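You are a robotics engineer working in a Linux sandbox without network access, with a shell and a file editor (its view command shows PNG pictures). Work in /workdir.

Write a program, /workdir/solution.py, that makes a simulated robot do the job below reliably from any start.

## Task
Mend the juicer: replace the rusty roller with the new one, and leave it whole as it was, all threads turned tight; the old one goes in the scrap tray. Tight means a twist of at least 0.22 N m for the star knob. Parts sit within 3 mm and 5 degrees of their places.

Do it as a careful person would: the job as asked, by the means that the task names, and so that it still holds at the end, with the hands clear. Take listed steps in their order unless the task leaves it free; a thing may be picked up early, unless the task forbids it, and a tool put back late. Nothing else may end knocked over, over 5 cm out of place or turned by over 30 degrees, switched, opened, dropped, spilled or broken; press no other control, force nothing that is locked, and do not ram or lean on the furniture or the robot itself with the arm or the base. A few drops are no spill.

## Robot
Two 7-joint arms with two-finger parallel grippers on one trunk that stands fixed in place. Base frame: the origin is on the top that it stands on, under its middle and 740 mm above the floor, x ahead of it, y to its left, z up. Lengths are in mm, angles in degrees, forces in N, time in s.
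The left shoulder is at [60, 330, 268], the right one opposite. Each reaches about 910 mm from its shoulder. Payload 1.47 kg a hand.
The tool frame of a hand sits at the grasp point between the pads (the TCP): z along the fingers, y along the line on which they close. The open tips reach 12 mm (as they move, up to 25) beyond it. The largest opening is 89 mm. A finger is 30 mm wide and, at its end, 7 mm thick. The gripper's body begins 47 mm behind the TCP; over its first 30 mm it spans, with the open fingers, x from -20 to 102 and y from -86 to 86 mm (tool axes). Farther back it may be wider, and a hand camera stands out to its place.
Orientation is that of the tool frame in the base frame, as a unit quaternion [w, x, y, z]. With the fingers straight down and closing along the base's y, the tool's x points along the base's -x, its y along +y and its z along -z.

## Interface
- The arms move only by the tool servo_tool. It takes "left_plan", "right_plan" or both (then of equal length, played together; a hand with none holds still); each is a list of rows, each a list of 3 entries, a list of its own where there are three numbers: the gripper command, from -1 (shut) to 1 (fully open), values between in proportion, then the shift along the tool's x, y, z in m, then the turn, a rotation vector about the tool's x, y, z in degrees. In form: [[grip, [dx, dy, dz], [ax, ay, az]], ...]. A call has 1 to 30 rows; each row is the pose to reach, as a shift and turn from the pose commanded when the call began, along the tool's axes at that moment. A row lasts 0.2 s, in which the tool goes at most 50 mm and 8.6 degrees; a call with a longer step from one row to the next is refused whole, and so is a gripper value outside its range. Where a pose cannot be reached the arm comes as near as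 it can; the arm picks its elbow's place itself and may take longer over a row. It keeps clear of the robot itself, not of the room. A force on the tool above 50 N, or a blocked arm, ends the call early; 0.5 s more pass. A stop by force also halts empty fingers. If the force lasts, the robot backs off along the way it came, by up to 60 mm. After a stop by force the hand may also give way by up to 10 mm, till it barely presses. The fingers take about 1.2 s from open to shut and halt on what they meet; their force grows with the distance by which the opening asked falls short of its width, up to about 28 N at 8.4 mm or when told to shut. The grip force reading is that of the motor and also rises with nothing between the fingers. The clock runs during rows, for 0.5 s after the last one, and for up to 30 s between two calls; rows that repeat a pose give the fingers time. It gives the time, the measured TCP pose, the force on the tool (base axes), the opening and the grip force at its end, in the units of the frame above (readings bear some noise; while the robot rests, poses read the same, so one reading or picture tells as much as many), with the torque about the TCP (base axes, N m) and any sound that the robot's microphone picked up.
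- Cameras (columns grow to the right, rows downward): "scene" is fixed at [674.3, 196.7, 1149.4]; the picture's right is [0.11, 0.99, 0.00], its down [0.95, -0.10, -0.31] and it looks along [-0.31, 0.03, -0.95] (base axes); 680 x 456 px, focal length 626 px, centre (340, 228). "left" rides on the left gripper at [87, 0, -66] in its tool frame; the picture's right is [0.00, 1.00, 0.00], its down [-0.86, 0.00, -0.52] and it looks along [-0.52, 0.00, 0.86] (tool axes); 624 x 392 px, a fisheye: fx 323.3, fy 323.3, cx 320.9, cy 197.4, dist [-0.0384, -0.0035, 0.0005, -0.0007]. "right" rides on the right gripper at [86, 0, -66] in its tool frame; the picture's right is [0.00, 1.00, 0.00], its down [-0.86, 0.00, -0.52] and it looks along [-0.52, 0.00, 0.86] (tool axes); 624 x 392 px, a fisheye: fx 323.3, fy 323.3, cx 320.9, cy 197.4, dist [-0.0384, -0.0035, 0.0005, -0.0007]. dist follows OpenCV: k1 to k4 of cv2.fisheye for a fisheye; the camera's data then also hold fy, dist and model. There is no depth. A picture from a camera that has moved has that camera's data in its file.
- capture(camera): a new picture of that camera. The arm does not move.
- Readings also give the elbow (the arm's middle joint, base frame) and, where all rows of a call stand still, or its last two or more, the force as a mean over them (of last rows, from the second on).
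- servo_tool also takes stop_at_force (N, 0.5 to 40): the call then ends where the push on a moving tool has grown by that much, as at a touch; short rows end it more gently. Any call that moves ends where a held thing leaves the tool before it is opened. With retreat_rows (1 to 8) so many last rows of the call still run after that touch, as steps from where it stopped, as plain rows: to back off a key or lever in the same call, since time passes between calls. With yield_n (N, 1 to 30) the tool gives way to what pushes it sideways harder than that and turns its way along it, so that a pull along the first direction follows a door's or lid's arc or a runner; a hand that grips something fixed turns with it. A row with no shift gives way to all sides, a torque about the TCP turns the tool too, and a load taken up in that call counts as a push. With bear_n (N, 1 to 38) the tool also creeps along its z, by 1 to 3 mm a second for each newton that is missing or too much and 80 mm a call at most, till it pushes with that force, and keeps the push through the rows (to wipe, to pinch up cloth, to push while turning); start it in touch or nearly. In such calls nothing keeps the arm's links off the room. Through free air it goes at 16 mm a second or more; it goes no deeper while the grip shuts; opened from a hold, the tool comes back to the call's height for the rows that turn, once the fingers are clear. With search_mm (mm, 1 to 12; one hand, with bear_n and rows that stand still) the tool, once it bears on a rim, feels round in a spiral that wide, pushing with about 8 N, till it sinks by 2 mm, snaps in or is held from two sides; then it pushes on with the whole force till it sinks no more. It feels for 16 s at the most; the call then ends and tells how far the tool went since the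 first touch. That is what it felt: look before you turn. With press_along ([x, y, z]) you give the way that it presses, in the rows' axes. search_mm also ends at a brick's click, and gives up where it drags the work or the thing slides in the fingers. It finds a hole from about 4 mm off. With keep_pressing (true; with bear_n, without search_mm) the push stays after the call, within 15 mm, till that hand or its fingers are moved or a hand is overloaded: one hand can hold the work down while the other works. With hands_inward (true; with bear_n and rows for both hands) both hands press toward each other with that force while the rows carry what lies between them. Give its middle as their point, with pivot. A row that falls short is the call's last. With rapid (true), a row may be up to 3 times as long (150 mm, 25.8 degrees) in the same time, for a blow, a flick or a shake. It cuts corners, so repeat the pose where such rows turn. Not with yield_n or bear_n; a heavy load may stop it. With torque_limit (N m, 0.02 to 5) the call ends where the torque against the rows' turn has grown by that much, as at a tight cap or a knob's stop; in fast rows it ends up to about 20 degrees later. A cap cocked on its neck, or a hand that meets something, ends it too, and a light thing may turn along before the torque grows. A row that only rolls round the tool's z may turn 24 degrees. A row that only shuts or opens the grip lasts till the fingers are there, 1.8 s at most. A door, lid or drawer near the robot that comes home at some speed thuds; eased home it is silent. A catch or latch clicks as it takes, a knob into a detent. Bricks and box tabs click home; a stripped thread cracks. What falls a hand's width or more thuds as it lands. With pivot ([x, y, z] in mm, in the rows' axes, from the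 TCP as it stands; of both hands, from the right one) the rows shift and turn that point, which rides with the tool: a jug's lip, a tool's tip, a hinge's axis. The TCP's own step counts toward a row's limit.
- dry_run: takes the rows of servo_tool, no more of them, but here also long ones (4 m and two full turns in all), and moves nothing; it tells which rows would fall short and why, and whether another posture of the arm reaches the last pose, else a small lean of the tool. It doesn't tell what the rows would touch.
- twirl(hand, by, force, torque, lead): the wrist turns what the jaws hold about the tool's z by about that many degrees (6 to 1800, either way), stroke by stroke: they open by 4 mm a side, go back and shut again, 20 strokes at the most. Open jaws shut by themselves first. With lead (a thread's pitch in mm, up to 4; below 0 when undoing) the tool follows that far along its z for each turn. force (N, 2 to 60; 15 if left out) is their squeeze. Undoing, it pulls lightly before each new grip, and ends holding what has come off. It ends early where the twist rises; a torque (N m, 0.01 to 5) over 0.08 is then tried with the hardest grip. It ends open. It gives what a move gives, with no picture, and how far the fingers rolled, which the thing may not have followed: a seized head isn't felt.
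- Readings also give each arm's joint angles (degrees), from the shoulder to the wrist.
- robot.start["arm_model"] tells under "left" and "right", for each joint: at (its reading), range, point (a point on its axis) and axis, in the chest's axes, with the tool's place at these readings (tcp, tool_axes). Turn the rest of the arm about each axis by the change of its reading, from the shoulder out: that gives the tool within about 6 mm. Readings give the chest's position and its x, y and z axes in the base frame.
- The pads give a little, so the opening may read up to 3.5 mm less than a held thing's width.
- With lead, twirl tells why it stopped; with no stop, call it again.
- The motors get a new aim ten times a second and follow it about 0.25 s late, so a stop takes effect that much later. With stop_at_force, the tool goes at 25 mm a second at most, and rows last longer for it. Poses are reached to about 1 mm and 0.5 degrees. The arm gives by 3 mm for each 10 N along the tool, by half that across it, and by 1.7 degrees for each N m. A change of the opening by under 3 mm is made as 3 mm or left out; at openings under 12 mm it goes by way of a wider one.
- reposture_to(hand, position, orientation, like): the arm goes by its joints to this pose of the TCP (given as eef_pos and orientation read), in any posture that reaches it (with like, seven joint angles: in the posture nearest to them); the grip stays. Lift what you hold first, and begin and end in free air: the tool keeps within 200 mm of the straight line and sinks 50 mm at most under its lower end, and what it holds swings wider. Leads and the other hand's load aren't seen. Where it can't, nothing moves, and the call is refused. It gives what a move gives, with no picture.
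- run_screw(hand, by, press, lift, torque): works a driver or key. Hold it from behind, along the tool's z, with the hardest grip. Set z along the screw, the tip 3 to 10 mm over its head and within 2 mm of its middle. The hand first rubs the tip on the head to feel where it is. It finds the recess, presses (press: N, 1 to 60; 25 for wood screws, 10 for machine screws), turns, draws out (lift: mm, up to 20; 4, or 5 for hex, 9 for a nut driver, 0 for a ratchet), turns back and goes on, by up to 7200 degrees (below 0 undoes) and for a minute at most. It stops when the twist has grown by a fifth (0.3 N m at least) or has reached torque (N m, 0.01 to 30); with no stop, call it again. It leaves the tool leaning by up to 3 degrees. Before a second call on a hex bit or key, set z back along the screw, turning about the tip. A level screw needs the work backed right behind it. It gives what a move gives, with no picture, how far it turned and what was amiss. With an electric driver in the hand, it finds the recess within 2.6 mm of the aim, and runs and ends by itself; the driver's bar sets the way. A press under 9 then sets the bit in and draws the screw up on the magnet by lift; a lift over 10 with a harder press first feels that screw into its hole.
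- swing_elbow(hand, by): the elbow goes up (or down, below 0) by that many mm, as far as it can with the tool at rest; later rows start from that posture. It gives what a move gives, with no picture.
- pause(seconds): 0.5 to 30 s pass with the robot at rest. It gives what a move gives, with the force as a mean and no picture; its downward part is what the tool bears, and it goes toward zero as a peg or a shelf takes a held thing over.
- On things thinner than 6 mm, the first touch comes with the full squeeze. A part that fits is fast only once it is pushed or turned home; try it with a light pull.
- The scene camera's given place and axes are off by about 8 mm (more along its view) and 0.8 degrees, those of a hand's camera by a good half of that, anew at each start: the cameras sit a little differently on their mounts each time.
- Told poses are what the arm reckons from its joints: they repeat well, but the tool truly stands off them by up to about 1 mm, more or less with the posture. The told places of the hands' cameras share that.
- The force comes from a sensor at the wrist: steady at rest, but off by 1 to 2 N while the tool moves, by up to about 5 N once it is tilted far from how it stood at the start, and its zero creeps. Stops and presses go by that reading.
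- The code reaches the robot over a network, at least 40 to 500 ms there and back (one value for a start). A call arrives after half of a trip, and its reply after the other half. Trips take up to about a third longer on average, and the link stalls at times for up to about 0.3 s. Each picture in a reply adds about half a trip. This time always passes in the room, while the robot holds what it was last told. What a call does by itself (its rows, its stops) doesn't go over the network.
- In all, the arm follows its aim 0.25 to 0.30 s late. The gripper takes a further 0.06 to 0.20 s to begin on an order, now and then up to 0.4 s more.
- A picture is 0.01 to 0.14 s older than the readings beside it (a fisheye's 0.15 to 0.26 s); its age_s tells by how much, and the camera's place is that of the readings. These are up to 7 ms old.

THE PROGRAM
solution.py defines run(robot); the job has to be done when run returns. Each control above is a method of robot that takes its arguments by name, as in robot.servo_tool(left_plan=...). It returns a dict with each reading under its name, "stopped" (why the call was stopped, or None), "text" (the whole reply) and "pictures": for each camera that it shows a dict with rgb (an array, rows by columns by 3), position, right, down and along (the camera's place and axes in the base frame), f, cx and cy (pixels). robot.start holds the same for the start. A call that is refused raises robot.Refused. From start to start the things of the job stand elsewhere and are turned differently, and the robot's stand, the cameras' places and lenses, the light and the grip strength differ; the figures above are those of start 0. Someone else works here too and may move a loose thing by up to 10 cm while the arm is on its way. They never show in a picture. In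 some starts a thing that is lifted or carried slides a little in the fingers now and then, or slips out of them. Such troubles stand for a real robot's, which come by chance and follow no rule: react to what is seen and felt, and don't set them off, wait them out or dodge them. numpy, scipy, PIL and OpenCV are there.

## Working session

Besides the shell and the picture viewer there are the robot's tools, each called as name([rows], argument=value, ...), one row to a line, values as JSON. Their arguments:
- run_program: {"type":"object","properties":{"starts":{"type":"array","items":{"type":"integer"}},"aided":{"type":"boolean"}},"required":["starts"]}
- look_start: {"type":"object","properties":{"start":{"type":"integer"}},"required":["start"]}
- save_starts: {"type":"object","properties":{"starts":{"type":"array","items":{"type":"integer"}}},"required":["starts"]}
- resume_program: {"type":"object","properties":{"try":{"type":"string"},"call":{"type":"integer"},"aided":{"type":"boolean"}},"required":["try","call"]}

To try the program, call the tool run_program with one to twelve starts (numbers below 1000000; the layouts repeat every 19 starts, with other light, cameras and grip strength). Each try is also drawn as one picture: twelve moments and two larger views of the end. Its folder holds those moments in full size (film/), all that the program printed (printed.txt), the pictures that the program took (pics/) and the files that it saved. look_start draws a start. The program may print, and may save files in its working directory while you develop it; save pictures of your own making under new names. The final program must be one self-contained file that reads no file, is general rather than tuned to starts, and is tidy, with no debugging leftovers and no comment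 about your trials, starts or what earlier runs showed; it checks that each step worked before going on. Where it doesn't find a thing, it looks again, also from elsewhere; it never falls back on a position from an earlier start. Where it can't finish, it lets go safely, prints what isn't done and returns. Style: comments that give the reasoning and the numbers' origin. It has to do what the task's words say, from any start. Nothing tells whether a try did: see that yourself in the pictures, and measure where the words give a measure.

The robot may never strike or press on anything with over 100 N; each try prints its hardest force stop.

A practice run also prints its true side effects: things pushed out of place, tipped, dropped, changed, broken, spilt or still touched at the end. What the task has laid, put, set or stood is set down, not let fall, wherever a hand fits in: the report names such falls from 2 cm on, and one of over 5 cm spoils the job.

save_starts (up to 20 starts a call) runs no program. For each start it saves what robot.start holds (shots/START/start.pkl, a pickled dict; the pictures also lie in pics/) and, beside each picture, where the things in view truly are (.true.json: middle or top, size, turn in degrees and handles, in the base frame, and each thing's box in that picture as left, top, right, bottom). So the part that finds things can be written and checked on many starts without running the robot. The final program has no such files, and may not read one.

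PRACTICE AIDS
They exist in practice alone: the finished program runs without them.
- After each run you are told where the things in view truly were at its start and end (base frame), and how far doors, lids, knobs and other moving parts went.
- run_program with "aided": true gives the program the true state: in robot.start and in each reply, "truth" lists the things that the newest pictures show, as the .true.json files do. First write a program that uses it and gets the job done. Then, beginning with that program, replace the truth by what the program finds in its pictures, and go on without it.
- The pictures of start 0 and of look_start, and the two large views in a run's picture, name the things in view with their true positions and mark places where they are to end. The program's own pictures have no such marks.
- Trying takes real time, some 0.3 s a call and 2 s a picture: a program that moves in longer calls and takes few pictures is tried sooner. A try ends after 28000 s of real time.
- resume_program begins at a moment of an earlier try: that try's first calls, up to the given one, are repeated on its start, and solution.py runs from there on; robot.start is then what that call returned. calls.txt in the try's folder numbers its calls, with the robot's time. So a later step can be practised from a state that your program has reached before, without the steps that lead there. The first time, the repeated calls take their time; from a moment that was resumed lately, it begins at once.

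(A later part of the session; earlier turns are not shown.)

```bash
        self.home = self.pose = self.grip = self.last_seen = None

    @property
    def standing(self):
        return self.pose is not None and self.pose.R[2, 2] > 0.98

    def near_home(self, height):
        """Within the task's 3 mm and 5 degrees of its place in the juicer, or up to height mm above that."""
        if self.pose is None or self.home is None:
            return False
        x, y, z = self.pose.p - self.home.p
        return math.hypot(x, y) < 3 and -3 < z < height and self.pose.R[2, 2] > math.cos(math.radians(5))

    @property
    def in_place(self):
        return self.near_home(3)

    def lose(self, where):
        self.pose, self.last_seen = None, where

    def looks(self, pose):
        """The model whose edges are fitted."""
        return self.model

    def guesses(self, find, tumbled):
        """Rough poses, given a function that finds patches; if tumbled, also those after a fall."""
        return find(self.colour, self.size, self.height)

    def fit(self, views, pose, scenery, free=False):
        """Fits its place and its turn on the bench; if free, also its height and its lean."""
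        axis, (shift, swivel) = pose.R[:, 2], self.slack
        frame = upright(pose((0, 0, self.middle)), pose.yaw if abs(axis[2]) > 0.98 else bearing(axis))
        slack = (shift, shift, 15 * free, 15 * (free or abs(axis[2]) < 0.05), 15 * free, swivel)
        moved, share = fit(views, placed(self.looks(pose), frame.inverse() * pose), frame, slack, scenery)
        pose = moved * frame.inverse() * pose
        if free:
            # A thing at rest neither floats nor sinks into another; the balls are good to some mm.
            balls = covering_balls(placed(self.model, pose))
            share *= -18 < clearance(scenery, balls[:, :3], balls[:, 3]).min() < 8
        return pose, share

    def swivel(self, before):
        """How far it has turned on the bench, where that matters to the grip."""
        if abs(self.pose.R[2, 2]) > 0.95:
            return 0.0
        return wrap(2 * (bearing(self.pose.R[:, 2]) - bearing(before.R[:, 2]))) / 2

    def taken(self, grip):
        """Its frame as it is reckoned with in the hand."""
        return grip


class Tray(Part):
    colour, size, height = "blue", (180, 110), 20.0

    def holds(self, part):
        if part.pose is None:
            return False
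        x, y, z = np.abs(self.pose.local(part.pose.p))
        return x < 70 and y < 40 and z < 32


class Block(Part):
    colour, size, height = "rust", (60, 60), BLOCK_TOP
    sure = 0.45


class Leaflet(Part):
    colour, size, height = "grey", (420, 50), 20.0
    slack = (30, 6)

    def guesses(self, find, tumbled):
        return [frame * upright((0, 0, 0), flip) for frame in super().guesses(find, tumbled)[:2] for flip in (0, 180)]


class Knob(Part):
    colour, size, height = "black", (34,), 22.0
    sure, slack, middle, handled = 0.25, (8, 15), 20.75, True
    width, opening, rise = 34.0, 48.0, 55.0
    footprint = [(0, 0, 20)]  # discs (x, y, radius) that cover it on the bench
    leans = (0, 90, -90)  # how it may be set down, the best first

    @property
    def in_place(self):
        """On its stud, screwed down or not."""
        return self.near_home(THREAD + 4)

    def looks(self, pose):
        return STAR

    def guesses(self, find, tumbled):
        """On its sleeve, on its head, or on the head's rim."""
        poses = super().guesses(find, tumbled)
        for frame in list(poses) if tumbled else []:
            poses.append(pointing(frame.p + 27 * UP, -UP))
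            poses += [pointing(frame.p + 17 * UP - self.middle * level(angle), level(angle))
                      for angle in range(0, 360, 45)]
        return poses

    def fit(self, views, pose, scenery, free=False):
        """The star repeats every 60 degrees, and a fit draws it in from 15."""
        fits = [super().fit(views, pose, scenery, free)]
        if fits[0][1] > 0.1:
            for spin in (20, 40):
                fits.append(super().fit(views, fits[0][0] * upright((0, 0, 0), spin), scenery, free))
        return max(fits, key=lambda found: found[1])

    def grasps(self, arm):
        """Always across the head. Near the bench the hand can tilt from -40 to 58 degrees, which
        is enough to give a fallen knob a quarter turn; failing that, it is only moved."""
        head, axis = self.pose((0, 0, self.middle)), self.pose.R[:, 2]
        if self.in_place:
            ways = itertools.product(arm.headings(head), [0])
        elif abs(axis[2]) > 0.95:
            tilts = (0, 20, -20, 35, -35, 50) if self.standing else (54, -37, 0)
            ways = [(heading, tilt) for tilt in tilts for heading in arm.headings(head)]
        else:
            ways = [(bearing(-axis), 54), (bearing(-axis), 50), (bearing(axis), -37)]
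            ways += [(bearing(axis) + side, tilt) for tilt in (0, 25, -25, 45, -37) for side in (0, 180)]
        # An upright hand covers the head with its pads, whose tips stay 6 mm above the knob's foot.
        floor = lowest(placed(self.model, self.pose))
        return [pinch(head, heading, tilt, 17 if tilt else KNOB_GRIP - self.middle, floor) for heading, tilt in ways]


class Plate(Part):
    colour, size, height = "green", (200, 99), 8.0
    sure, handled = 0.45, True
    width, opening, rise = 13.0, 36.0, 55.0
    footprint = [(x, HANDLE_Y, 58) for x in (-55, 0, 55)]
    leans = (0,)

    def looks(self, pose):
        return PLATE + PLATE_MARKS

    def guesses(self, find, tumbled):
        return [frame * upright((0, 0, 0), flip) * Frame((0, -HANDLE_Y, 0))
                for frame in super().guesses(find, tumbled)[:2] for flip in (0, 180)]

    def swivel(self, before):
        return wrap(self.pose.yaw - before.yaw)

    def grasps(self, arm):
        """The pads cover the handle's bar, and their tips pass 4 mm above the rollers' pins."""
        sides = sorted((0, 180), key=lambda side: abs(wrap(self.home.yaw + side - arm.outward(self.home.p))))
        bar, slope = self.pose((0, HANDLE_Y, 37.5)), math.degrees(math.asin(self.pose.R[2, 0]))
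        return [pinch(bar, self.pose.yaw + side, tilt + (-slope if side else slope), 11.5)
                for tilt in (0, 15, -15, 30) for side in sides]


class Roller(Part):
    """Both of its ends are alike, so its frame's z is kept pointing upward, or toward the wrist."""

    slack, foot, handled, rusty = (10, 12), -62.0, True, False
    width, rise = 44.0, 80.0
    footprint = [(0, 0, 62)]
    leans = (90, -90)

    @property
    def opening(self):
        """Wide round a roller that a touch would tip off its pin."""
        return 72.0 if self.standing and not self.in_place else 57.0

    def looks(self, pose):
        """Polished steel mirrors the bench, darkly, save where it faces the ceiling."""
        if self.rusty:
            return roller("rust", "rust")
        return roller("mirror", "steel" if pose.R[2, 2] > 0.9 else "mirror")

    def guesses(self, find, tumbled):
        """Standing on a pin, lying, or leaning on something with one end."""
        colour = "rust" if self.rusty else "grey"
        poses = [frame.shifted(62 * UP) for frame in find(colour, (44,), 101)[:2]]
        for frame in find(colour, (78, 44), 32)[:2]:
            poses.append(pointing(frame.p + 22 * UP, frame.R[:, 0]))
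            poses += [pointing(frame.p + 40 * UP, side * frame.R[:, 0] + 0.7 * UP) for side in (-1, 1) if tumbled]
        return poses

    def fit(self, views, pose, scenery, free=False):
        pose, share = super().fit(views, pose, scenery, free or 0.3 < pose.R[2, 2] < 0.9 and len(views) > 1)
        return (pose if pose.R[2, 2] >= 0 else pose * HALF_TURN), share

    def taken(self, grip):
        return grip if grip.R[2, 2] < 0 else grip * HALF_TURN

    def grasps(self, arm):
        """Always across the body. A standing roller is held high, so that it hangs; a lying one at its
        middle, and the new one so that a quarter turn of the hand will stand it up."""
        middle, axis = self.pose.p, self.pose.R[:, 2]
        if self.in_place:
            return [pinch(middle + 21 * UP, heading, 0, 12) for heading in self.ring_headings(arm)]
        if self.standing:
            return [pinch(middle + 21 * UP, heading, tilt, 12) for tilt in (0, -12, 12, -24, 24, -36, 36)
                    for heading in arm.headings(middle)]
        tilts = (52, 58, 45, 35, -37, -25, 25, -12, 12, 0)
        return [pinch(middle + along * axis, bearing(axis) + side, tilt, 12, lowest(placed(self.model, self.pose)))
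                for along in ((20, 0) if axis[2] > 0.3 else (0, 15, -15))
                for tilt in (tilts[::-1] if self.rusty else tilts) for side in (0, 180)]

    def ring_headings(self, arm):
        """Between its two neighbours the fingers fit only when they close along the ring of rollers."""
        return sorted((self.home.yaw, self.home.yaw + 180), key=lambda h: abs(wrap(h - arm.outward(self.home.p))))
E
python3 - <<'E'
def sub(path,a,b):
    s=open(path).read(); assert s.count(a)>=1,(path,a[:50]); open(path,'w').write(s.replace(a,b,1))
sub('/workdir/src/a_geometry.py','''def upright(origin, yaw=0.0):''','''HALF_TURN = Frame(axes=np.diag([1.0, -1.0, -1.0]))


def upright(origin, yaw=0.0):''')
sub('/workdir/src/b_things.py','''# The knob's frame is under its sleeve.
''','''# The knob's frame is under its sleeve, KNOB_GRIP below the TCP of a hand that
# turns it. Its thread is six turns of 1 mm.
KNOB_GRIP, THREAD = 30.0, 6.0
''')
B='/workdir/src/r_bench.py'
s=open(B).read()
a=s.index('    def locate('); b=s.index('    def spot_juicer(')
s=s[:a]+'''    def locate(self, part, views, area=None):
        """Fits the part where it was last seen, and wherever else these views suggest.

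        It takes several views to tell how a fallen thing lies, and on what.
        """
        scenery, tumbled = self.solids(part, seen=True), part.handled and len(views) > 1
        area = area or self.area(part.pose and part.pose.p)

        def guesses(floors):
            return part.guesses(lambda *patch: search(views, *patch, area, scenery, floors=floors), tumbled)

        poses = [pose for pose in (part.pose, part.home if tumbled else None) if pose]
        fits = [part.fit(views, pose, scenery) for pose in poses + ([] if part.in_place else guesses([0.0]))]
        fits.sort(key=lambda found: -found[1])
        if tumbled:
            # A free fit always finds a few more edges, so it has to be clearly better.
            poses = [pose for pose, _ in fits[:3]] + ([] if part.in_place else guesses(FLOORS))
            fits += [(pose, 0.85 * share) for pose, share in (part.fit(views, pose, scenery, True) for pose in poses)]
        pose, share = max(fits, key=lambda found: found[1], default=(None, 0))
        dbg("locate", part.name, len(views), len(fits), sorted([round(float(f[1]), 2) for f in fits])[::-1][:5], pose and (self.juicer.local(pose.p), self.juicer.R.T @ pose.R[:, 2], round(wrap(pose.yaw - self.juicer.yaw), 1)), part.pose and pose and np.linalg.norm(part.pose.p - pose.p).round(1), dbg_err(self, part, pose))
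        if share >= part.sure:
            part.pose = pose
        return share >= part.sure

    def inspect(self, part):
        """A closer look from up to three sides."""
        heights = [part.pose.p[2] + by for by in (160, 220, 290)]
        views = self.look_down_on(part.pose.p, heights, (-70, 0, 70, -120, 120), 3)
        return len(views) > 1 and self.locate(part, views)

    def seek(self, part):
        """Looks for a part from ever new places, those nearest to where it was last seen first."""
        last = self.juicer.p if part.last_seen is None else part.last_seen
        spots = [self.juicer((x, y, 0)) for x in range(-450, 451, 180) for y in (-200, 0, 200, 400)]
        spots = [last] + sorted(spots, key=lambda spot: np.linalg.norm((spot - last)[:2]))
        views = []
        for spot in spots:
            part.pose = None
            fresh = self.look_down_on(spot, (300, 350), (-50, 50, 0), 2 if spot is last else 1)
            views = (views + fresh)[-3:]
            if fresh and self.locate(part, views, self.area()) and (not part.handled or self.inspect(part)):
                return
        part.pose = None
        raise Trouble(f"the {part.name} was not found")

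'''+s[b:]
s=s.replace('''(Frame(), (0, 900), (-800, 800)), []):''','''(Frame(), (0, 900), (-800, 800)), bench):''')
s=s.replace('''self.old.name, self.old.rusty, self.new.home = "rusty roller", True, self.old.home''','''self.old.name, self.old.rusty = "rusty roller", True''')
s=s.replace('''            strange = sum(likeness(view, colour) for colour in ("grey", "green", "blue", "rust"))
            strange = sample(strange.astype(np.float32), pixels[None])[0] > 0.5
''','''            shades = sample(view.balanced().astype(np.float32), pixels[None])[0]
            strange = sum(likeness(shades, colour) for colour in ("grey", "green", "blue", "rust")) > 0.5
''')
open(B,'w').write(s)
sub('/workdir/src/b_things.py','''# The mast between''','''# Heights from which to look for a fallen thing: on the block, the bed, the plate, the pins.
FLOORS = (22.0, BED_TOP, 80.0, 110.0, KNOB_SEAT, STUD_TOP + 2)

# The mast between''')
E
cat > src/t_job.py <<'E'


# ---------------------------------------------------------------------------
# Handling: taking a part, and leaving it somewhere
# ---------------------------------------------------------------------------

class Handling(Bench):

    def reach_for(self, part, suits=None):
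        """Brings the open hand round a part; False if no grasp will do."""
        arm = self.arm
        for attempt in range(6):
            if part.pose is None:
                self.seek(part)
            arm.jaws = part.opening
            grasp = arm.go_above(part.grasps(arm), part.rise, self.solids(), part.opening, suits)
            if grasp is None:
                return False
            # If it was found again twice, the close views that miss it are just poor ones.
            if self.descend(part, grasp, attempt > 1):
                return True
            arm.feel(raised(arm.at, grasp[2] + part.rise - arm.at[2]), 15.0)
        raise Trouble(f"the hand could not get round the {part.name}")

    def descend(self, part, grasp, trusting):
        """Comes down in two steps and looks before each, since someone may move the part meanwhile."""
        planned = part.pose
        for height in (part.rise / 2, 0):
            if not self.locate(part, [self.look()]) and not trusting:
                part.lose(planned.p)
                return False
            shift, swivel = part.pose.p - planned.p, part.swivel(planned)
            if np.linalg.norm(shift) > 6 or abs(swivel) > 8:
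                return False
            if self.arm.feel(raised(grasp, height) + (*shift, swivel, 0), 5.0):
                part.lose(planned.p)
                return False
        return True

    def pick_up(self, part):
        """Grips and lifts; the pads give by up to 3.5 mm, and they bring a loose thing to their middle."""
        arm, opening, seated = self.arm, part.opening, part.in_place
        if seated and part.grip is None:
            part.home = part.pose
        arm.grip(0.0)
        if not part.width - 4.5 < arm.opening < part.width + 2:
            arm.grip(opening)
            part.lose(part.pose.p)
            raise Trouble(f"the fingers did not shut on the {part.name}")
        self.hold(part)
        # A roller leaves the juicer above its neighbours' pins.
        self.lift(135 if seated and isinstance(part, Roller) else 40)

    def take(self, part):
        if self.held is not part:
            if not self.reach_for(part):
                raise Trouble(f"the {part.name} is out of reach")
            self.pick_up(part)

    def hold(self, part):
        grip = part.taken(self.arm.pose.inverse() * part.pose)
        self.held, part.pose, self.arm.load_width = part, None, self.arm.opening
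        self.set_grip(grip.shifted((0, -grip((0, HANDLE_Y * (part is self.plate), part.middle))[1], 0)))
        dbg("grip", part.name, part.grip.p, part.grip.R[:, 2])
        dbg_held(self)  # DEV

    def set_grip(self, grip):
        self.held.grip, self.arm.load = grip, placed(self.held.model, grip)

    def check_grip(self):
        """Measures how the thing sits in the fingers now.

        Its weight may have pulled it down between the pads. One view can hardly tell that from a
        slide sideways or a turn, so these are believed only where they fit clearly better.
        """
        arm, part = self.arm, self.held
        self.robot.tag = "held"  # DEV
        view = self.look()
        self.robot.tag = ""  # DEV
        view.fingers = placed(finger_solids(arm.opening), arm.pose)
        pose, frame = arm.pose * part.grip, upright(arm.pose((0, 0, 12)), heading_of(arm.pose))
        model, scenery = placed(part.looks(pose), frame.inverse() * pose), self.solids(seen=True)
        sunk, turned = (fit([view], model, frame, slack, scenery, (16, 12, 8, 5, 3, 2))
                        for slack in ((0, 0, 8, 0, 0, 0), (3, 0.5, 8, 0.5, 5, 1)))
        moved, share = turned if turned[1] > sunk[1] + 0.2 else sunk
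        dbg("in hand", part.name, frame.local(sunk[0].p), round(sunk[1], 2), "|", frame.local(turned[0].p), turn_vector(frame.R.T @ turned[0].R), round(turned[1], 2))
        if share > 0.25:
            self.set_grip(arm.pose.inverse() * moved * frame.inverse() * pose)
        dbg_held(self)  # DEV

    def let_go(self, pose):
        """Opens by 6 mm a side and rises clear; the part should then have this pose."""
        arm, part = self.arm, self.held
        part.pose, self.held, arm.load = pose, None, []
        arm.grip(part.width + 13)
        self.lift(part.rise)

    def lift(self, by):
        """Straight up; 18 N is over three times the heaviest part's weight."""
        if self.arm.feel(raised(self.arm.at, by), 18.0):
            raise Trouble("something caught on the way up")

    @staticmethod
    def resting(part, grip, place, heading, lean=0):
        """The stance in which a held part stands with its foot at this place, or lies on it."""
        tilt = wrap(lean - slant(grip))
        pose = hand_pose((0, 0, 0), heading, tilt) * grip
        under = (*pose((0, 0, part.middle))[:2], lowest(placed(part.model, pose))) if lean else pose((0, 0, part.foot))
        return stance(place - under, heading, tilt)

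    def plate_heading(self, yaw):
        """The heading that gives the held plate this yaw."""
        plate = self.plate
        return yaw - (pose_of(self.resting(plate, plate.grip, np.zeros(3), 0.0)) * plate.grip).yaw

    def free_spots(self, part):
        """Frames on the bench with room for the part, near the juicer but not crowded, the best first."""
        arm = self.arm
        things = [solid for solid in self.solids(part) if solid.paint != "wood"] + arm.column()
        if part is not self.plate and self.plate.in_place:
            # The plate is the hardest to find room for, so its spot is kept free.
            things += [solid for spot in itertools.islice(self.free_spots(self.plate), 1) for solid in placed(PLATE, spot)]
        # The hand will need room round the new roller and the block.
        things += [post(*other.pose.p[:2], 75, (0, 100), "unsure") for other in (self.new, self.block)
                   if other.pose is not None and other is not part]
        grid = self.juicer([(x, y, 0) for x in range(-440, 441, 20) for y in range(-240, 361, 20)])
        reach = np.linalg.norm((grid - arm.foot)[:, :2], axis=1)
        best_reach = 370 if isinstance(part, Roller) else np.clip(reach, 260, 480)
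        cost = np.linalg.norm((grid - self.juicer.p)[:, :2], axis=1) + 3 * np.abs(reach - best_reach)
        discs, spots = np.array(part.footprint, float), []
        for yaw in (0, 45, -45, 90, -90) if part is self.plate else (0,):
            centres = grid[:, None] + upright((0, 0, 0), self.juicer.yaw + yaw)(discs * (1, 1, 0))
            room = np.min([clearance(things, centres + z * UP, discs[:, 2]) for z in (10, 60, 110, 250)], (0, 2))
            room = np.minimum(room, (self.juicer.local(centres)[..., 1] - discs[:, 2]).min(1) - BENCH[1][0] - 30)
            spots += [(cost[i] + 4 * max(70 - room[i], 0) + abs(yaw), i, yaw)
                      for i in np.flatnonzero((room > 15) & (reach > 215) & (reach < 600))]
        ring = np.array([(0.0, 0.0, 0.0)] + [0.7 * level(angle) for angle in range(0, 360, 60)])
        outline, offered = np.vstack([(x, y, 0) + radius * ring for x, y, radius in discs]), []
        for _, i, yaw in sorted(spots):
            if all(np.linalg.norm(grid[i] - place) > 45 or yaw != other for place, other in offered):
                offered.append((grid[i], yaw))
                spot = upright(grid[i], self.juicer.yaw + yaw)
                if self.bare(spot(outline), self.views).mean() > 0.8:
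                    yield spot

    def parking_stances(self):
        """Ways to leave the held part on the bench: upright if the hand can tilt so far, else lying."""
        arm, part = self.arm, self.held
        spots = list(itertools.islice(self.free_spots(part), 25))
        for lean, spot in itertools.product(part.leans, spots):
            if part is self.plate:
                headings = [self.plate_heading(spot.yaw)]
            elif lean or abs(slant(part.grip)) > 25:
                # Across the arm's reach, a tilted hand can come from either side.
                headings = [arm.outward(spot.p) + by for by in (90, -90, 45, -45, 0)]
            else:
                headings = arm.headings(spot.p, 45)
            for heading in headings:
                goal = self.resting(part, part.grip, spot.p, heading, lean)
                # A knob that is held by the pads' corners has to drop its last few mm.
                drop = max(0.0, 2 - arm.gaps([goal], placed(ROOM[:1], self.juicer), part.width, [])[0])
                if drop < 9:
                    yield raised(goal, drop)

    def park(self):
        """Sets the held part down on a free piece of the bench."""
        arm, part = self.arm, self.held
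        goal = arm.go_above(self.parking_stances(), 45, self.solids(), part.width + 13)
        if goal is None:
            raise Trouble(f"there is no room to put the {part.name} down")
        # It may have sunk in the fingers by a centimetre or more.
        height = arm.touch_down(goal, 4.0, 20.0)
        dbg("parked", part.name, height, goal[3:])
        if not -8 < height < 20:
            raise Trouble(f"the {part.name} did not come to rest on the bench")
        pose = pose_of(arm.at) * part.grip
        pose = pose.shifted(-lowest(placed(part.model, pose)) * UP)
        self.let_go(upright(pose.p * (1, 1, 0), pose.yaw) if pose.R[2, 2] > 0.98 else pose)
        if not (self.locate(part, [self.look()]) if part.standing else self.inspect(part)):
            part.lose(pose.p)

    def insert(self, seat, headings, rise, lead):
        """Lowers the held part till its foot is at the seat; False if the hand can't get there.

        It enters its hole over the last lead mm. On the rim it would stop by that much too high.
        """
        arm, part = self.arm, self.held
        goals = [self.resting(part, part.grip, seat, heading) for heading in headings]
        goal = arm.go_above(goals, rise, self.solids(), part.width + 13)
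        if goal is None:
            return False
        for height in (rise, lead + 8):
            if height < rise and arm.feel(raised(goal, height), 5.0):
                raise Trouble(f"the {part.name} met something above its place")
            self.check_grip()
            goal = self.resting(part, part.grip, seat, self.plate_heading(part.home.yaw) if part is self.plate else goal[3])
        arm.feel(raised(goal, lead + 3), 5.0)
        height = arm.touch_down(goal, 7.0, lead + 3)
        dbg("depth", height, arm.pose.p - goal[:3])
        if height > part.play:
            arm.call(arm.rows([arm.aim] * 3), arm.aim, bear_n=12, search_mm=5)
            height = arm.touch_down(raised(arm.at, goal[2] - arm.at[2]), 7.0, lead)
            dbg("searched", height, arm.pose.p - goal[:3])
        if abs(height) > part.play:
            raise Trouble(f"the {part.name} did not go into its place")
        return True

    def stand_in_block(self):
        """Leaves the held roller upright in the block's hole, if the hand can."""
        part = self.held
        if self.block.pose is None or not self.insert(self.hole, self.arm.headings(self.hole), 50, PIN):
            return False
        self.let_go(upright(self.hole - part.foot * UP))
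        return True

    @property
    def hole(self):
        return self.block.pose((0, 0, BLOCK_TOP - PIN))

    def put_down(self):
        if not (isinstance(self.held, Roller) and self.stand_in_block()):
            self.park()

    def recover(self, trouble):
        """Gets the hand back into free air, and notes a part that has fallen."""
        arm, part = self.arm, self.held
        if isinstance(trouble, Lost) and part:
            part.lose(arm.pose.p)
            self.held, arm.load = None, []
            arm.grip(part.width + 13)
        elif not part and arm.jaws < arm.opening - 3:
            arm.grip(arm.opening + 12)
        obstacles = self.solids()
        for by in (135, 80, 40):
            path = blend([arm.at, raised(arm.at, min(by, max(20, 270 - arm.at[2])))], 20.0, 8.0)
            if arm.trace(arm.joints, path, obstacles) is not None and arm.gaps(path[-1:], obstacles, load=[])[0] > 0:
                arm.feel(path[-1], 25.0)
                break


def slant(grip):
    """By how much a held part hangs toward the camera's side of the fingers."""
    x, _, z = -grip.R[:, 2]
    return math.degrees(math.atan2(x, z))


# ---------------------------------------------------------------------------
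# The job. Each step starts from what is known, so it can be tried again.
# ---------------------------------------------------------------------------

class Job(Handling):

    def wind_back(self, knob, way):
        """Turns the open hand on a knob to the start of a stroke; gives the stroke's angle."""
        arm = self.arm
        low, high = arm.roll_range(self.solids(knob), knob.opening)
        first, last = (low, high)[::way]
        if first:
            arm.roll(first, 0.0)
        arm.move(stance((*knob.home.p[:2], knob.pose.p[2] + KNOB_GRIP), arm.at[3]))
        return last - first

    def unscrew(self, knob):
        """Turns the knob anticlockwise till a pull of 4 mm brings it along.

        While the thread holds, that pull takes 5 N or more.
        """
        arm, turned = self.arm, 0
        if knob.grip is None:
            knob.home = upright((*knob.pose.p[:2], knob.home.p[2]))
        while turned < 2 * 360 * THREAD:
            angle = self.wind_back(knob, 1)
            if angle < 30:
                break
            free, arm.jaws = arm.force[2], 0.0
            arm.roll(angle, angle / 360, pull=4.0)
            turned += angle
            knob.pose = knob.home.shifted(min(THREAD, knob.pose.p[2] - knob.home.p[2] + angle / 360) * UP)
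            dbg("stroke", angle, turned, "pull", arm.force[2] - free)
            if abs(arm.opening - knob.width) > 4:
                knob.lose(knob.home.p)
                break
            if arm.force[2] - free > -2 and knob.pose.p[2] > knob.home.p[2] + THREAD / 3:
                knob.pose = upright((*knob.home.p[:2], arm.pose.p[2] - KNOB_GRIP))
                self.hold(knob)
                self.lift(25)
                return
            arm.grip(knob.opening - 4)
        raise Trouble("a star knob does not come off")

    def stand_up(self, knob):
        """A fallen knob needs a quarter turn or two, and first a move if it lies badly."""
        for _ in range(5):
            if self.held is knob:
                self.park()
            if knob.pose is None:
                self.seek(knob)
            if knob.in_place or knob.standing and knob.pose.p[2] < 3:
                return
            self.take(knob)
        raise Trouble("a star knob could not be stood up")

    def take_off(self, knob):
        for _ in range(3):
            self.stand_up(knob)
            if not knob.in_place:
                return
            if not self.reach_for(knob):
                raise Trouble("a star knob is out of reach")
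            if knob.in_place:
                self.unscrew(knob)
        raise Trouble("a star knob is still on its stud")

    def put_on(self, knob):
        """Sets the knob on its stud, where the thread begins."""
        if self.held is not knob:
            self.stand_up(knob)
        if not knob.in_place:
            self.take(knob)
            start = knob.home.shifted(THREAD * UP)
            if not self.insert(start.p, self.arm.headings(start.p), 30, STUD_TOP - KNOB_SEAT - THREAD):
                raise Trouble("a star knob can't be brought to its stud")
            self.let_go(start)

    def screw_on(self, knob):
        """Runs the knob down till it is snug, and has the robot tighten it.

        The twist is 0.05 N m on the free thread and then rises by 0.017 for each degree.
        The last strokes are slower, as the stop comes 0.3 s late.
        """
        arm = self.arm
        self.put_on(knob)
        if not (self.reach_for(knob) and knob.in_place):
            raise Trouble("a star knob did not stay on its stud")
        for _ in range(int(2 * 360 * THREAD / 90)):
            angle, gap = self.wind_back(knob, -1), knob.pose.p[2] - knob.home.p[2]
            arm.grip(0.0)
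            if abs(arm.opening - knob.width) > 4:
                knob.lose(knob.home.p)
                break
            # The hand leads the thread by 0.7 mm, a push of about 3 N that makes it catch.
            snug = arm.roll(angle, angle / 360 - 0.7, 23 if gap > 2 else 10, torque_limit=0.12)
            knob.pose = knob.home.shifted(max(0.0, gap + angle / 360) * UP)
            dbg("on", angle, gap, snug, arm.force, arm.torque)
            arm.grip(knob.opening - 4)
            if snug and self.tighten(knob):
                self.lift(knob.rise)
                knob.pose = knob.home
                if self.locate(knob, [self.look()]) and knob.in_place:
                    return
                knob.lose(knob.home.p)
                break
        raise Trouble("a star knob did not get tight")

    def tighten(self, knob):
        """0.4 N m leaves a good margin over the 0.22 asked, and is about half of what the pads can pass on."""
        arm = self.arm
        low, high = arm.roll_range(self.solids(knob), knob.opening)
        arm.roll(min(high, (low + high) / 2 + 30), 0.0)
        stopped = arm.order("twirl", hand=arm.hand, by=60, force=28, torque=0.4, lead=1.0)
        dbg("twirl", stopped, low, high, heading_of(arm.aim), heading_of(arm.pose))
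        arm.aim = arm.pose
        arm.grip(knob.opening)
        return "torque asked" in (stopped or "")

    def lift_plate(self):
        self.take(self.plate)
        self.park()

    def refit_plate(self):
        plate = self.plate
        self.take(plate)
        if not self.insert(plate.home.p, [self.plate_heading(plate.home.yaw)], 45, STUD_TOP - PLATE_SEAT + 1):
            raise Trouble("the cheek plate can't be brought to its place")
        self.let_go(plate.home)
        self.confirm(plate)

    def confirm(self, part):
        """Sees that a part has stayed in its place in the juicer."""
        if not (self.locate(part, [self.look()]) and part.in_place or self.inspect(part) and part.in_place):
            part.lose(part.home.p)
            raise Trouble(f"the {part.name} is not in its place")

    def find_tray(self):
        tray = self.tray
        views = [] if tray.pose is None else self.look_down_on(tray.pose.p, (230, 280, 330), (-40, 40, 0), 2)
        if not (views and self.locate(tray, views)):
            tray.lose(self.juicer.p if tray.pose is None else tray.pose.p)
            self.seek(tray)
        return views

    def swings(self):
        """Paths that set the held roller's lower pin on the tray's floor and swing round it till it lies.

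        The roller pivots between the pads, so the hand keeps its tilt.
        """
        part, tray = self.held, self.tray.pose
        hangs, pad = slant(part.grip), np.array([0.0, 0.0, 14.0])
        length = (pad - part.grip((0, 0, part.foot))) @ part.grip.R[:, 2]
        for skew, side, way in itertools.product((0, 15, -15, 30, -30), (0, 180), (1, -1)):
            along = level(tray.yaw + side + skew)
            heading = bearing(way * along)
            for tilt in (way * 90 - hangs, way * 30, way * 18, way * 42):
                first = way * (hangs + tilt)
                if -40 < tilt < 58 and 15 <= first <= 90.1:
                    path = []
                    for lean in np.radians(np.linspace(first, 90, int(90.1 - first) // 3 + 1)):
                        cos, sin = math.cos(lean), math.sin(lean)
                        # It rests on the pin's rounded end, and at last on the body's rim.
                        height = max(length * cos + 4 * sin, (length - PIN) * cos + 22 * sin)
                        point = tray((0, 0, 4)) + (60 - length * sin) * along + height * UP
                        path.append(stance(hand_pose(point, heading, tilt)(-pad), heading, tilt))
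                    yield path

    def lay_in_tray(self):
        arm, part, tray = self.arm, self.held, self.tray
        for _ in range(3):
            obstacles, planned = self.solids(), tray.pose
            for path in self.swings():
                if (arm.spans(path[0]) and arm.gaps(path + [raised(path[-1], by) for by in (25, 50, 80)], obstacles, 57, []).min() > 2
                        and arm.travel(raised(path[0], 50), obstacles, path[::5] + [path[-1], raised(path[-1], 80)])):
                    break
            else:
                raise Trouble("the scrap tray is out of reach")
            if not self.locate(tray, [self.look()]):
                self.find_tray()
            if np.linalg.norm(tray.pose.p - planned.p) < 8 and abs(wrap(2 * (tray.pose.yaw - planned.yaw))) < 16:
                break
        else:
            raise Trouble("the scrap tray does not stay in one place")
        sunk = arm.touch_down(path[0], 4.0, 20.0)
        dbg("tray touch", sunk, path[0][3:], len(path))
        if not -8 < sunk < 25:
            raise Trouble("the tray's floor was not felt")
        # A roller that has sunk in the fingers swings on a longer arm.
        first = math.radians(slant(part.grip) + path[0][4])
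        leans = np.linspace(first, math.copysign(math.pi / 2, first), len(path))
        longer = sunk / max(math.cos(first), 0.5)
        along = level(path[0][3])
        path = [five + (*longer * (math.cos(lean) * UP - (math.sin(lean) - math.sin(first)) * along), 0, 0)
                for five, lean in zip(path, leans)]
        arm.play(path[1:], stop_at_force=20)
        dbg("swung", arm.force, arm.pose.p - path[-1][:3])
        if len(path) > 1 and arm.pose.p[2] > path[-1][2] + 12:
            raise Trouble("the rusty roller did not lie down in the tray")
        self.let_go(pointing(tray.pose((0, 0, 26)), along))

    def scrap(self):
        part = self.old
        self.find_tray()
        if self.held is not part:
            if self.reach_for(part):
                self.pick_up(part)
            elif not self.tray.holds(part):
                raise Trouble("the rusty roller is out of reach")
        if self.held is part:
            self.lay_in_tray()
        self.check_tray()

    def check_tray(self):
        part, views = self.old, self.find_tray()
        if not (views and self.locate(part, views)):
            part.lose(self.tray.pose.p)
            self.seek(part)
        if not self.tray.holds(part):
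            raise Trouble("the rusty roller is not in the scrap tray")

    def fit_new_roller(self):
        """Straight into the juicer if it can be held nearly upright, else by way of the block."""
        arm, part = self.arm, self.new
        part.home = self.old.home
        bush, sides = part.home((0, 0, part.foot)), part.ring_headings(arm)

        def leads_to(seat, headings, rise, steepest):
            def suits(grasp, joints):
                grip = part.taken(pose_of(grasp).inverse() * part.pose)
                goals = [self.resting(part, grip, seat, heading) for heading in headings]
                return abs(slant(grip)) < steepest and any(arm.approaches(
                    goals, rise, self.solids(part), part.width + 13, placed(part.model, grip),
                    start=raised(grasp, 40), joints=joints))
            return suits

        for _ in range(5):
            if self.held is not part:
                if not self.reach_for(part, leads_to(bush, sides, 135, 26)):
                    if self.block.pose is None:
                        self.seek(self.block)
                    if not (self.reach_for(part, leads_to(self.hole, arm.headings(self.hole, 30), 50, 59))
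                            or self.reach_for(part)):
                        raise Trouble("the new roller is out of reach")
                self.pick_up(part)
            if abs(slant(part.grip)) < 30 and self.insert(bush, sides, 135, PIN):
                self.let_go(part.home)
                return self.confirm(part)
            self.put_down()
        raise Trouble("the new roller can't be brought to its place")

    def insist(self, step):
        """Tries a step up to six times. A grip that has failed twice is given up for a new one."""
        failures = []
        while True:
            try:
                if failures:
                    self.recover(failures[-1])
                if len(failures) in (2, 4) and self.held:
                    self.put_down()
                if self.juicer and not self.held:
                    self.arm.raise_elbow()
                return step()
            except Trouble as trouble:
                dbg("TROUBLE", trouble, [f.name for f in _tb.extract_tb(trouble.__traceback__)][1:])
                failures.append(trouble)
                if len(failures) == 6:
                    raise

    def leave_rusty_roller(self):
        """Someone may have been at the tray meanwhile."""
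        try:
            self.check_tray()
        except Trouble:
            self.scrap()

    def steps(self):
        first, second = self.knobs
        return [("finding the juicer and its parts", self.survey),
                ("taking off the first star knob", lambda: self.take_off(first)),
                ("taking off the second star knob", lambda: self.take_off(second)),
                ("lifting off the cheek plate", self.lift_plate),
                ("putting the rusty roller in the scrap tray", self.scrap),
                ("fitting the new roller", self.fit_new_roller),
                ("putting the cheek plate back", self.refit_plate),
                ("tightening the first star knob", lambda: self.screw_on(first)),
                ("tightening the second star knob", lambda: self.screw_on(second)),
                ("seeing that the rusty roller is still in the tray", self.leave_rusty_roller)]

    def give_up(self, trouble):
        """Leaves nothing in the hand; where no proper place is to be had, it is set down on what is below."""
        for leave in (self.put_down, self.set_down_here):
            try:
                self.recover(trouble)
                if self.held:
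                    leave()
            except Trouble as further:
                trouble = further

    def set_down_here(self):
        self.arm.feel(raised(self.arm.at, -self.arm.at[2]), 5.0)
        self.let_go(None)


def run(robot):
    robot = Recorder(robot)  # DEV
    job = Job(robot)
    steps = job.steps()
    for index, (_, step) in enumerate(steps):
        dbg("STEP", _)
        try:
            job.insist(step)
        except Trouble as trouble:
            job.give_up(trouble)
            print(f"Stopped, because {trouble}. Not done: {'; '.join(name for name, _ in steps[index:])}.")
            dbg("GAVE UP", trouble)
            return
    print("The juicer is mended, and the rusty roller is in the scrap tray.")
    dbg("DONE")
E
python3 - <<'E'
def sub(path,a,b):
    s=open(path).read(); assert s.count(a)>=1,(path,a[:50]); open(path,'w').write(s.replace(a,b,1))
P='/workdir/src/p_parts.py'
sub(P,'''    width, opening, rise = 34.0, 48.0, 55.0
''','''    width, opening, rise = 34.0, 48.0, 55.0  # rise: how far above its grasp the hand is clear of it
    play = 4.5  # how far off its height may be felt when it is seated
''')
sub(P,"width, opening, rise = 13.0, 36.0, 55.0","width, opening, rise, play = 13.0, 36.0, 55.0, 3.0")
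sub(P,"width, rise = 44.0, 80.0","width, rise, play = 44.0, 80.0, 8.0")
sub('/workdir/src/b_things.py','''def roller(side''','''PIN = 23.0  # how far a roller's pins stand out of its body


def roller(side''')
s=open('/workdir/src/b_things.py').read().replace("for angle in range(30, 360, 60)]\n\n\nPIN","for angle in range(30, 360, 60)]\n\nPIN"); open('/workdir/src/b_things.py','w').write(s)
s=open('/workdir/dev/rec.py').read()
s=s[:s.index('def dbg_held')]+'''def _mid(part): return {'star knob':(0,0,14),'cheek plate':(0,6.5,22)}.get(part.name,(0,0,0))
def _near(job,p): return min([t for t in job.robot.truth if 'centre' in t],key=lambda t:np.linalg.norm(t['centre']-p))
def dbg_held(job):
    if not job.robot.start.get('truth'): return
    arm,part=job.arm,job.held; mid=_mid(part); t=_near(job,arm.pose(part.grip(mid)))
    dbg('   held err',arm.pose.local(t['centre'])-part.grip(mid),'tilt',t['tilt'],'slant',round(slant(part.grip),1))
def dbg_err(job,part,pose):
    if not job.robot.start.get('truth') or pose is None or not part.handled: return ''
    p=pose(_mid(part)); t=_near(job,p); return f"err {(p-t['centre']).round(1)} {t['name'][:6]} tilt {t['tilt']}"
'''
s=s.replace("""dbg(f"  #{s.n} t=""","""dbg(f"  #{s.n} {'' if name=='servo_tool' else name} t=""").replace("('call','play','run',","('call','play','order','insist','<lambda>','run',")
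open('/workdir/dev/rec.py','w').write(s)
E
python3 build.py && python3 -c "import solution" && cat tmp/lay.py | head -30
```

```text
import pickle, numpy as np, json, sys, glob
np.set_printoptions(precision=0,suppress=True,linewidth=170)
def things(i):
    out={}
    for c in ('scene','left','right'):
        for t in json.load(open(f'shots/{i}/pics/000_{c}.true.json'))['things']:
            if 'centre' in t: out[(t['name'],tuple(t['centre']))]=t
    return list(out.values())
if __name__=='__main__':
  for i in sorted(int(p.split('/')[1]) for p in glob.glob('shots/*')):
    S=pickle.load(open(f'shots/{i}/start.pkl','rb')); t=things(i)
    pl=[x for x in t if x['name']=='green cheek plate'][0]
    a=np.radians(pl['yaw']); R=np.array([[np.cos(a),-np.sin(a),0],[np.sin(a),np.cos(a),0],[0,0,1]])
    c=np.array(pl['centre'])-R@[0,6.4,145]
    L=lambda p:(np.array(p)-c)@R
    s=f"{i:2d} yaw {pl['yaw']:5.0f} sh L{L([60,330,0])[:2]} R{L([60,-330,0])[:2]} pole{L([0,0,0])[:2]}"
    for x in t:
        if x['name']=='roller' and abs(x['centre'][2]-82)>3 or x['name'] in('scrap tray','leaflet'):
            s+=f" | {x['name'][:4]} {L(x['centre'])} {(x['yaw']-pl['yaw']+180)%360-180:.0f} {x['tilt']}"
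    print(s)
  S=pickle.load(open('shots/0/start.pkl','rb'))
  np.set_printoptions(precision=1)
  for k,v in S['arm_model']['left'].items(): print(k,np.array(v))
```

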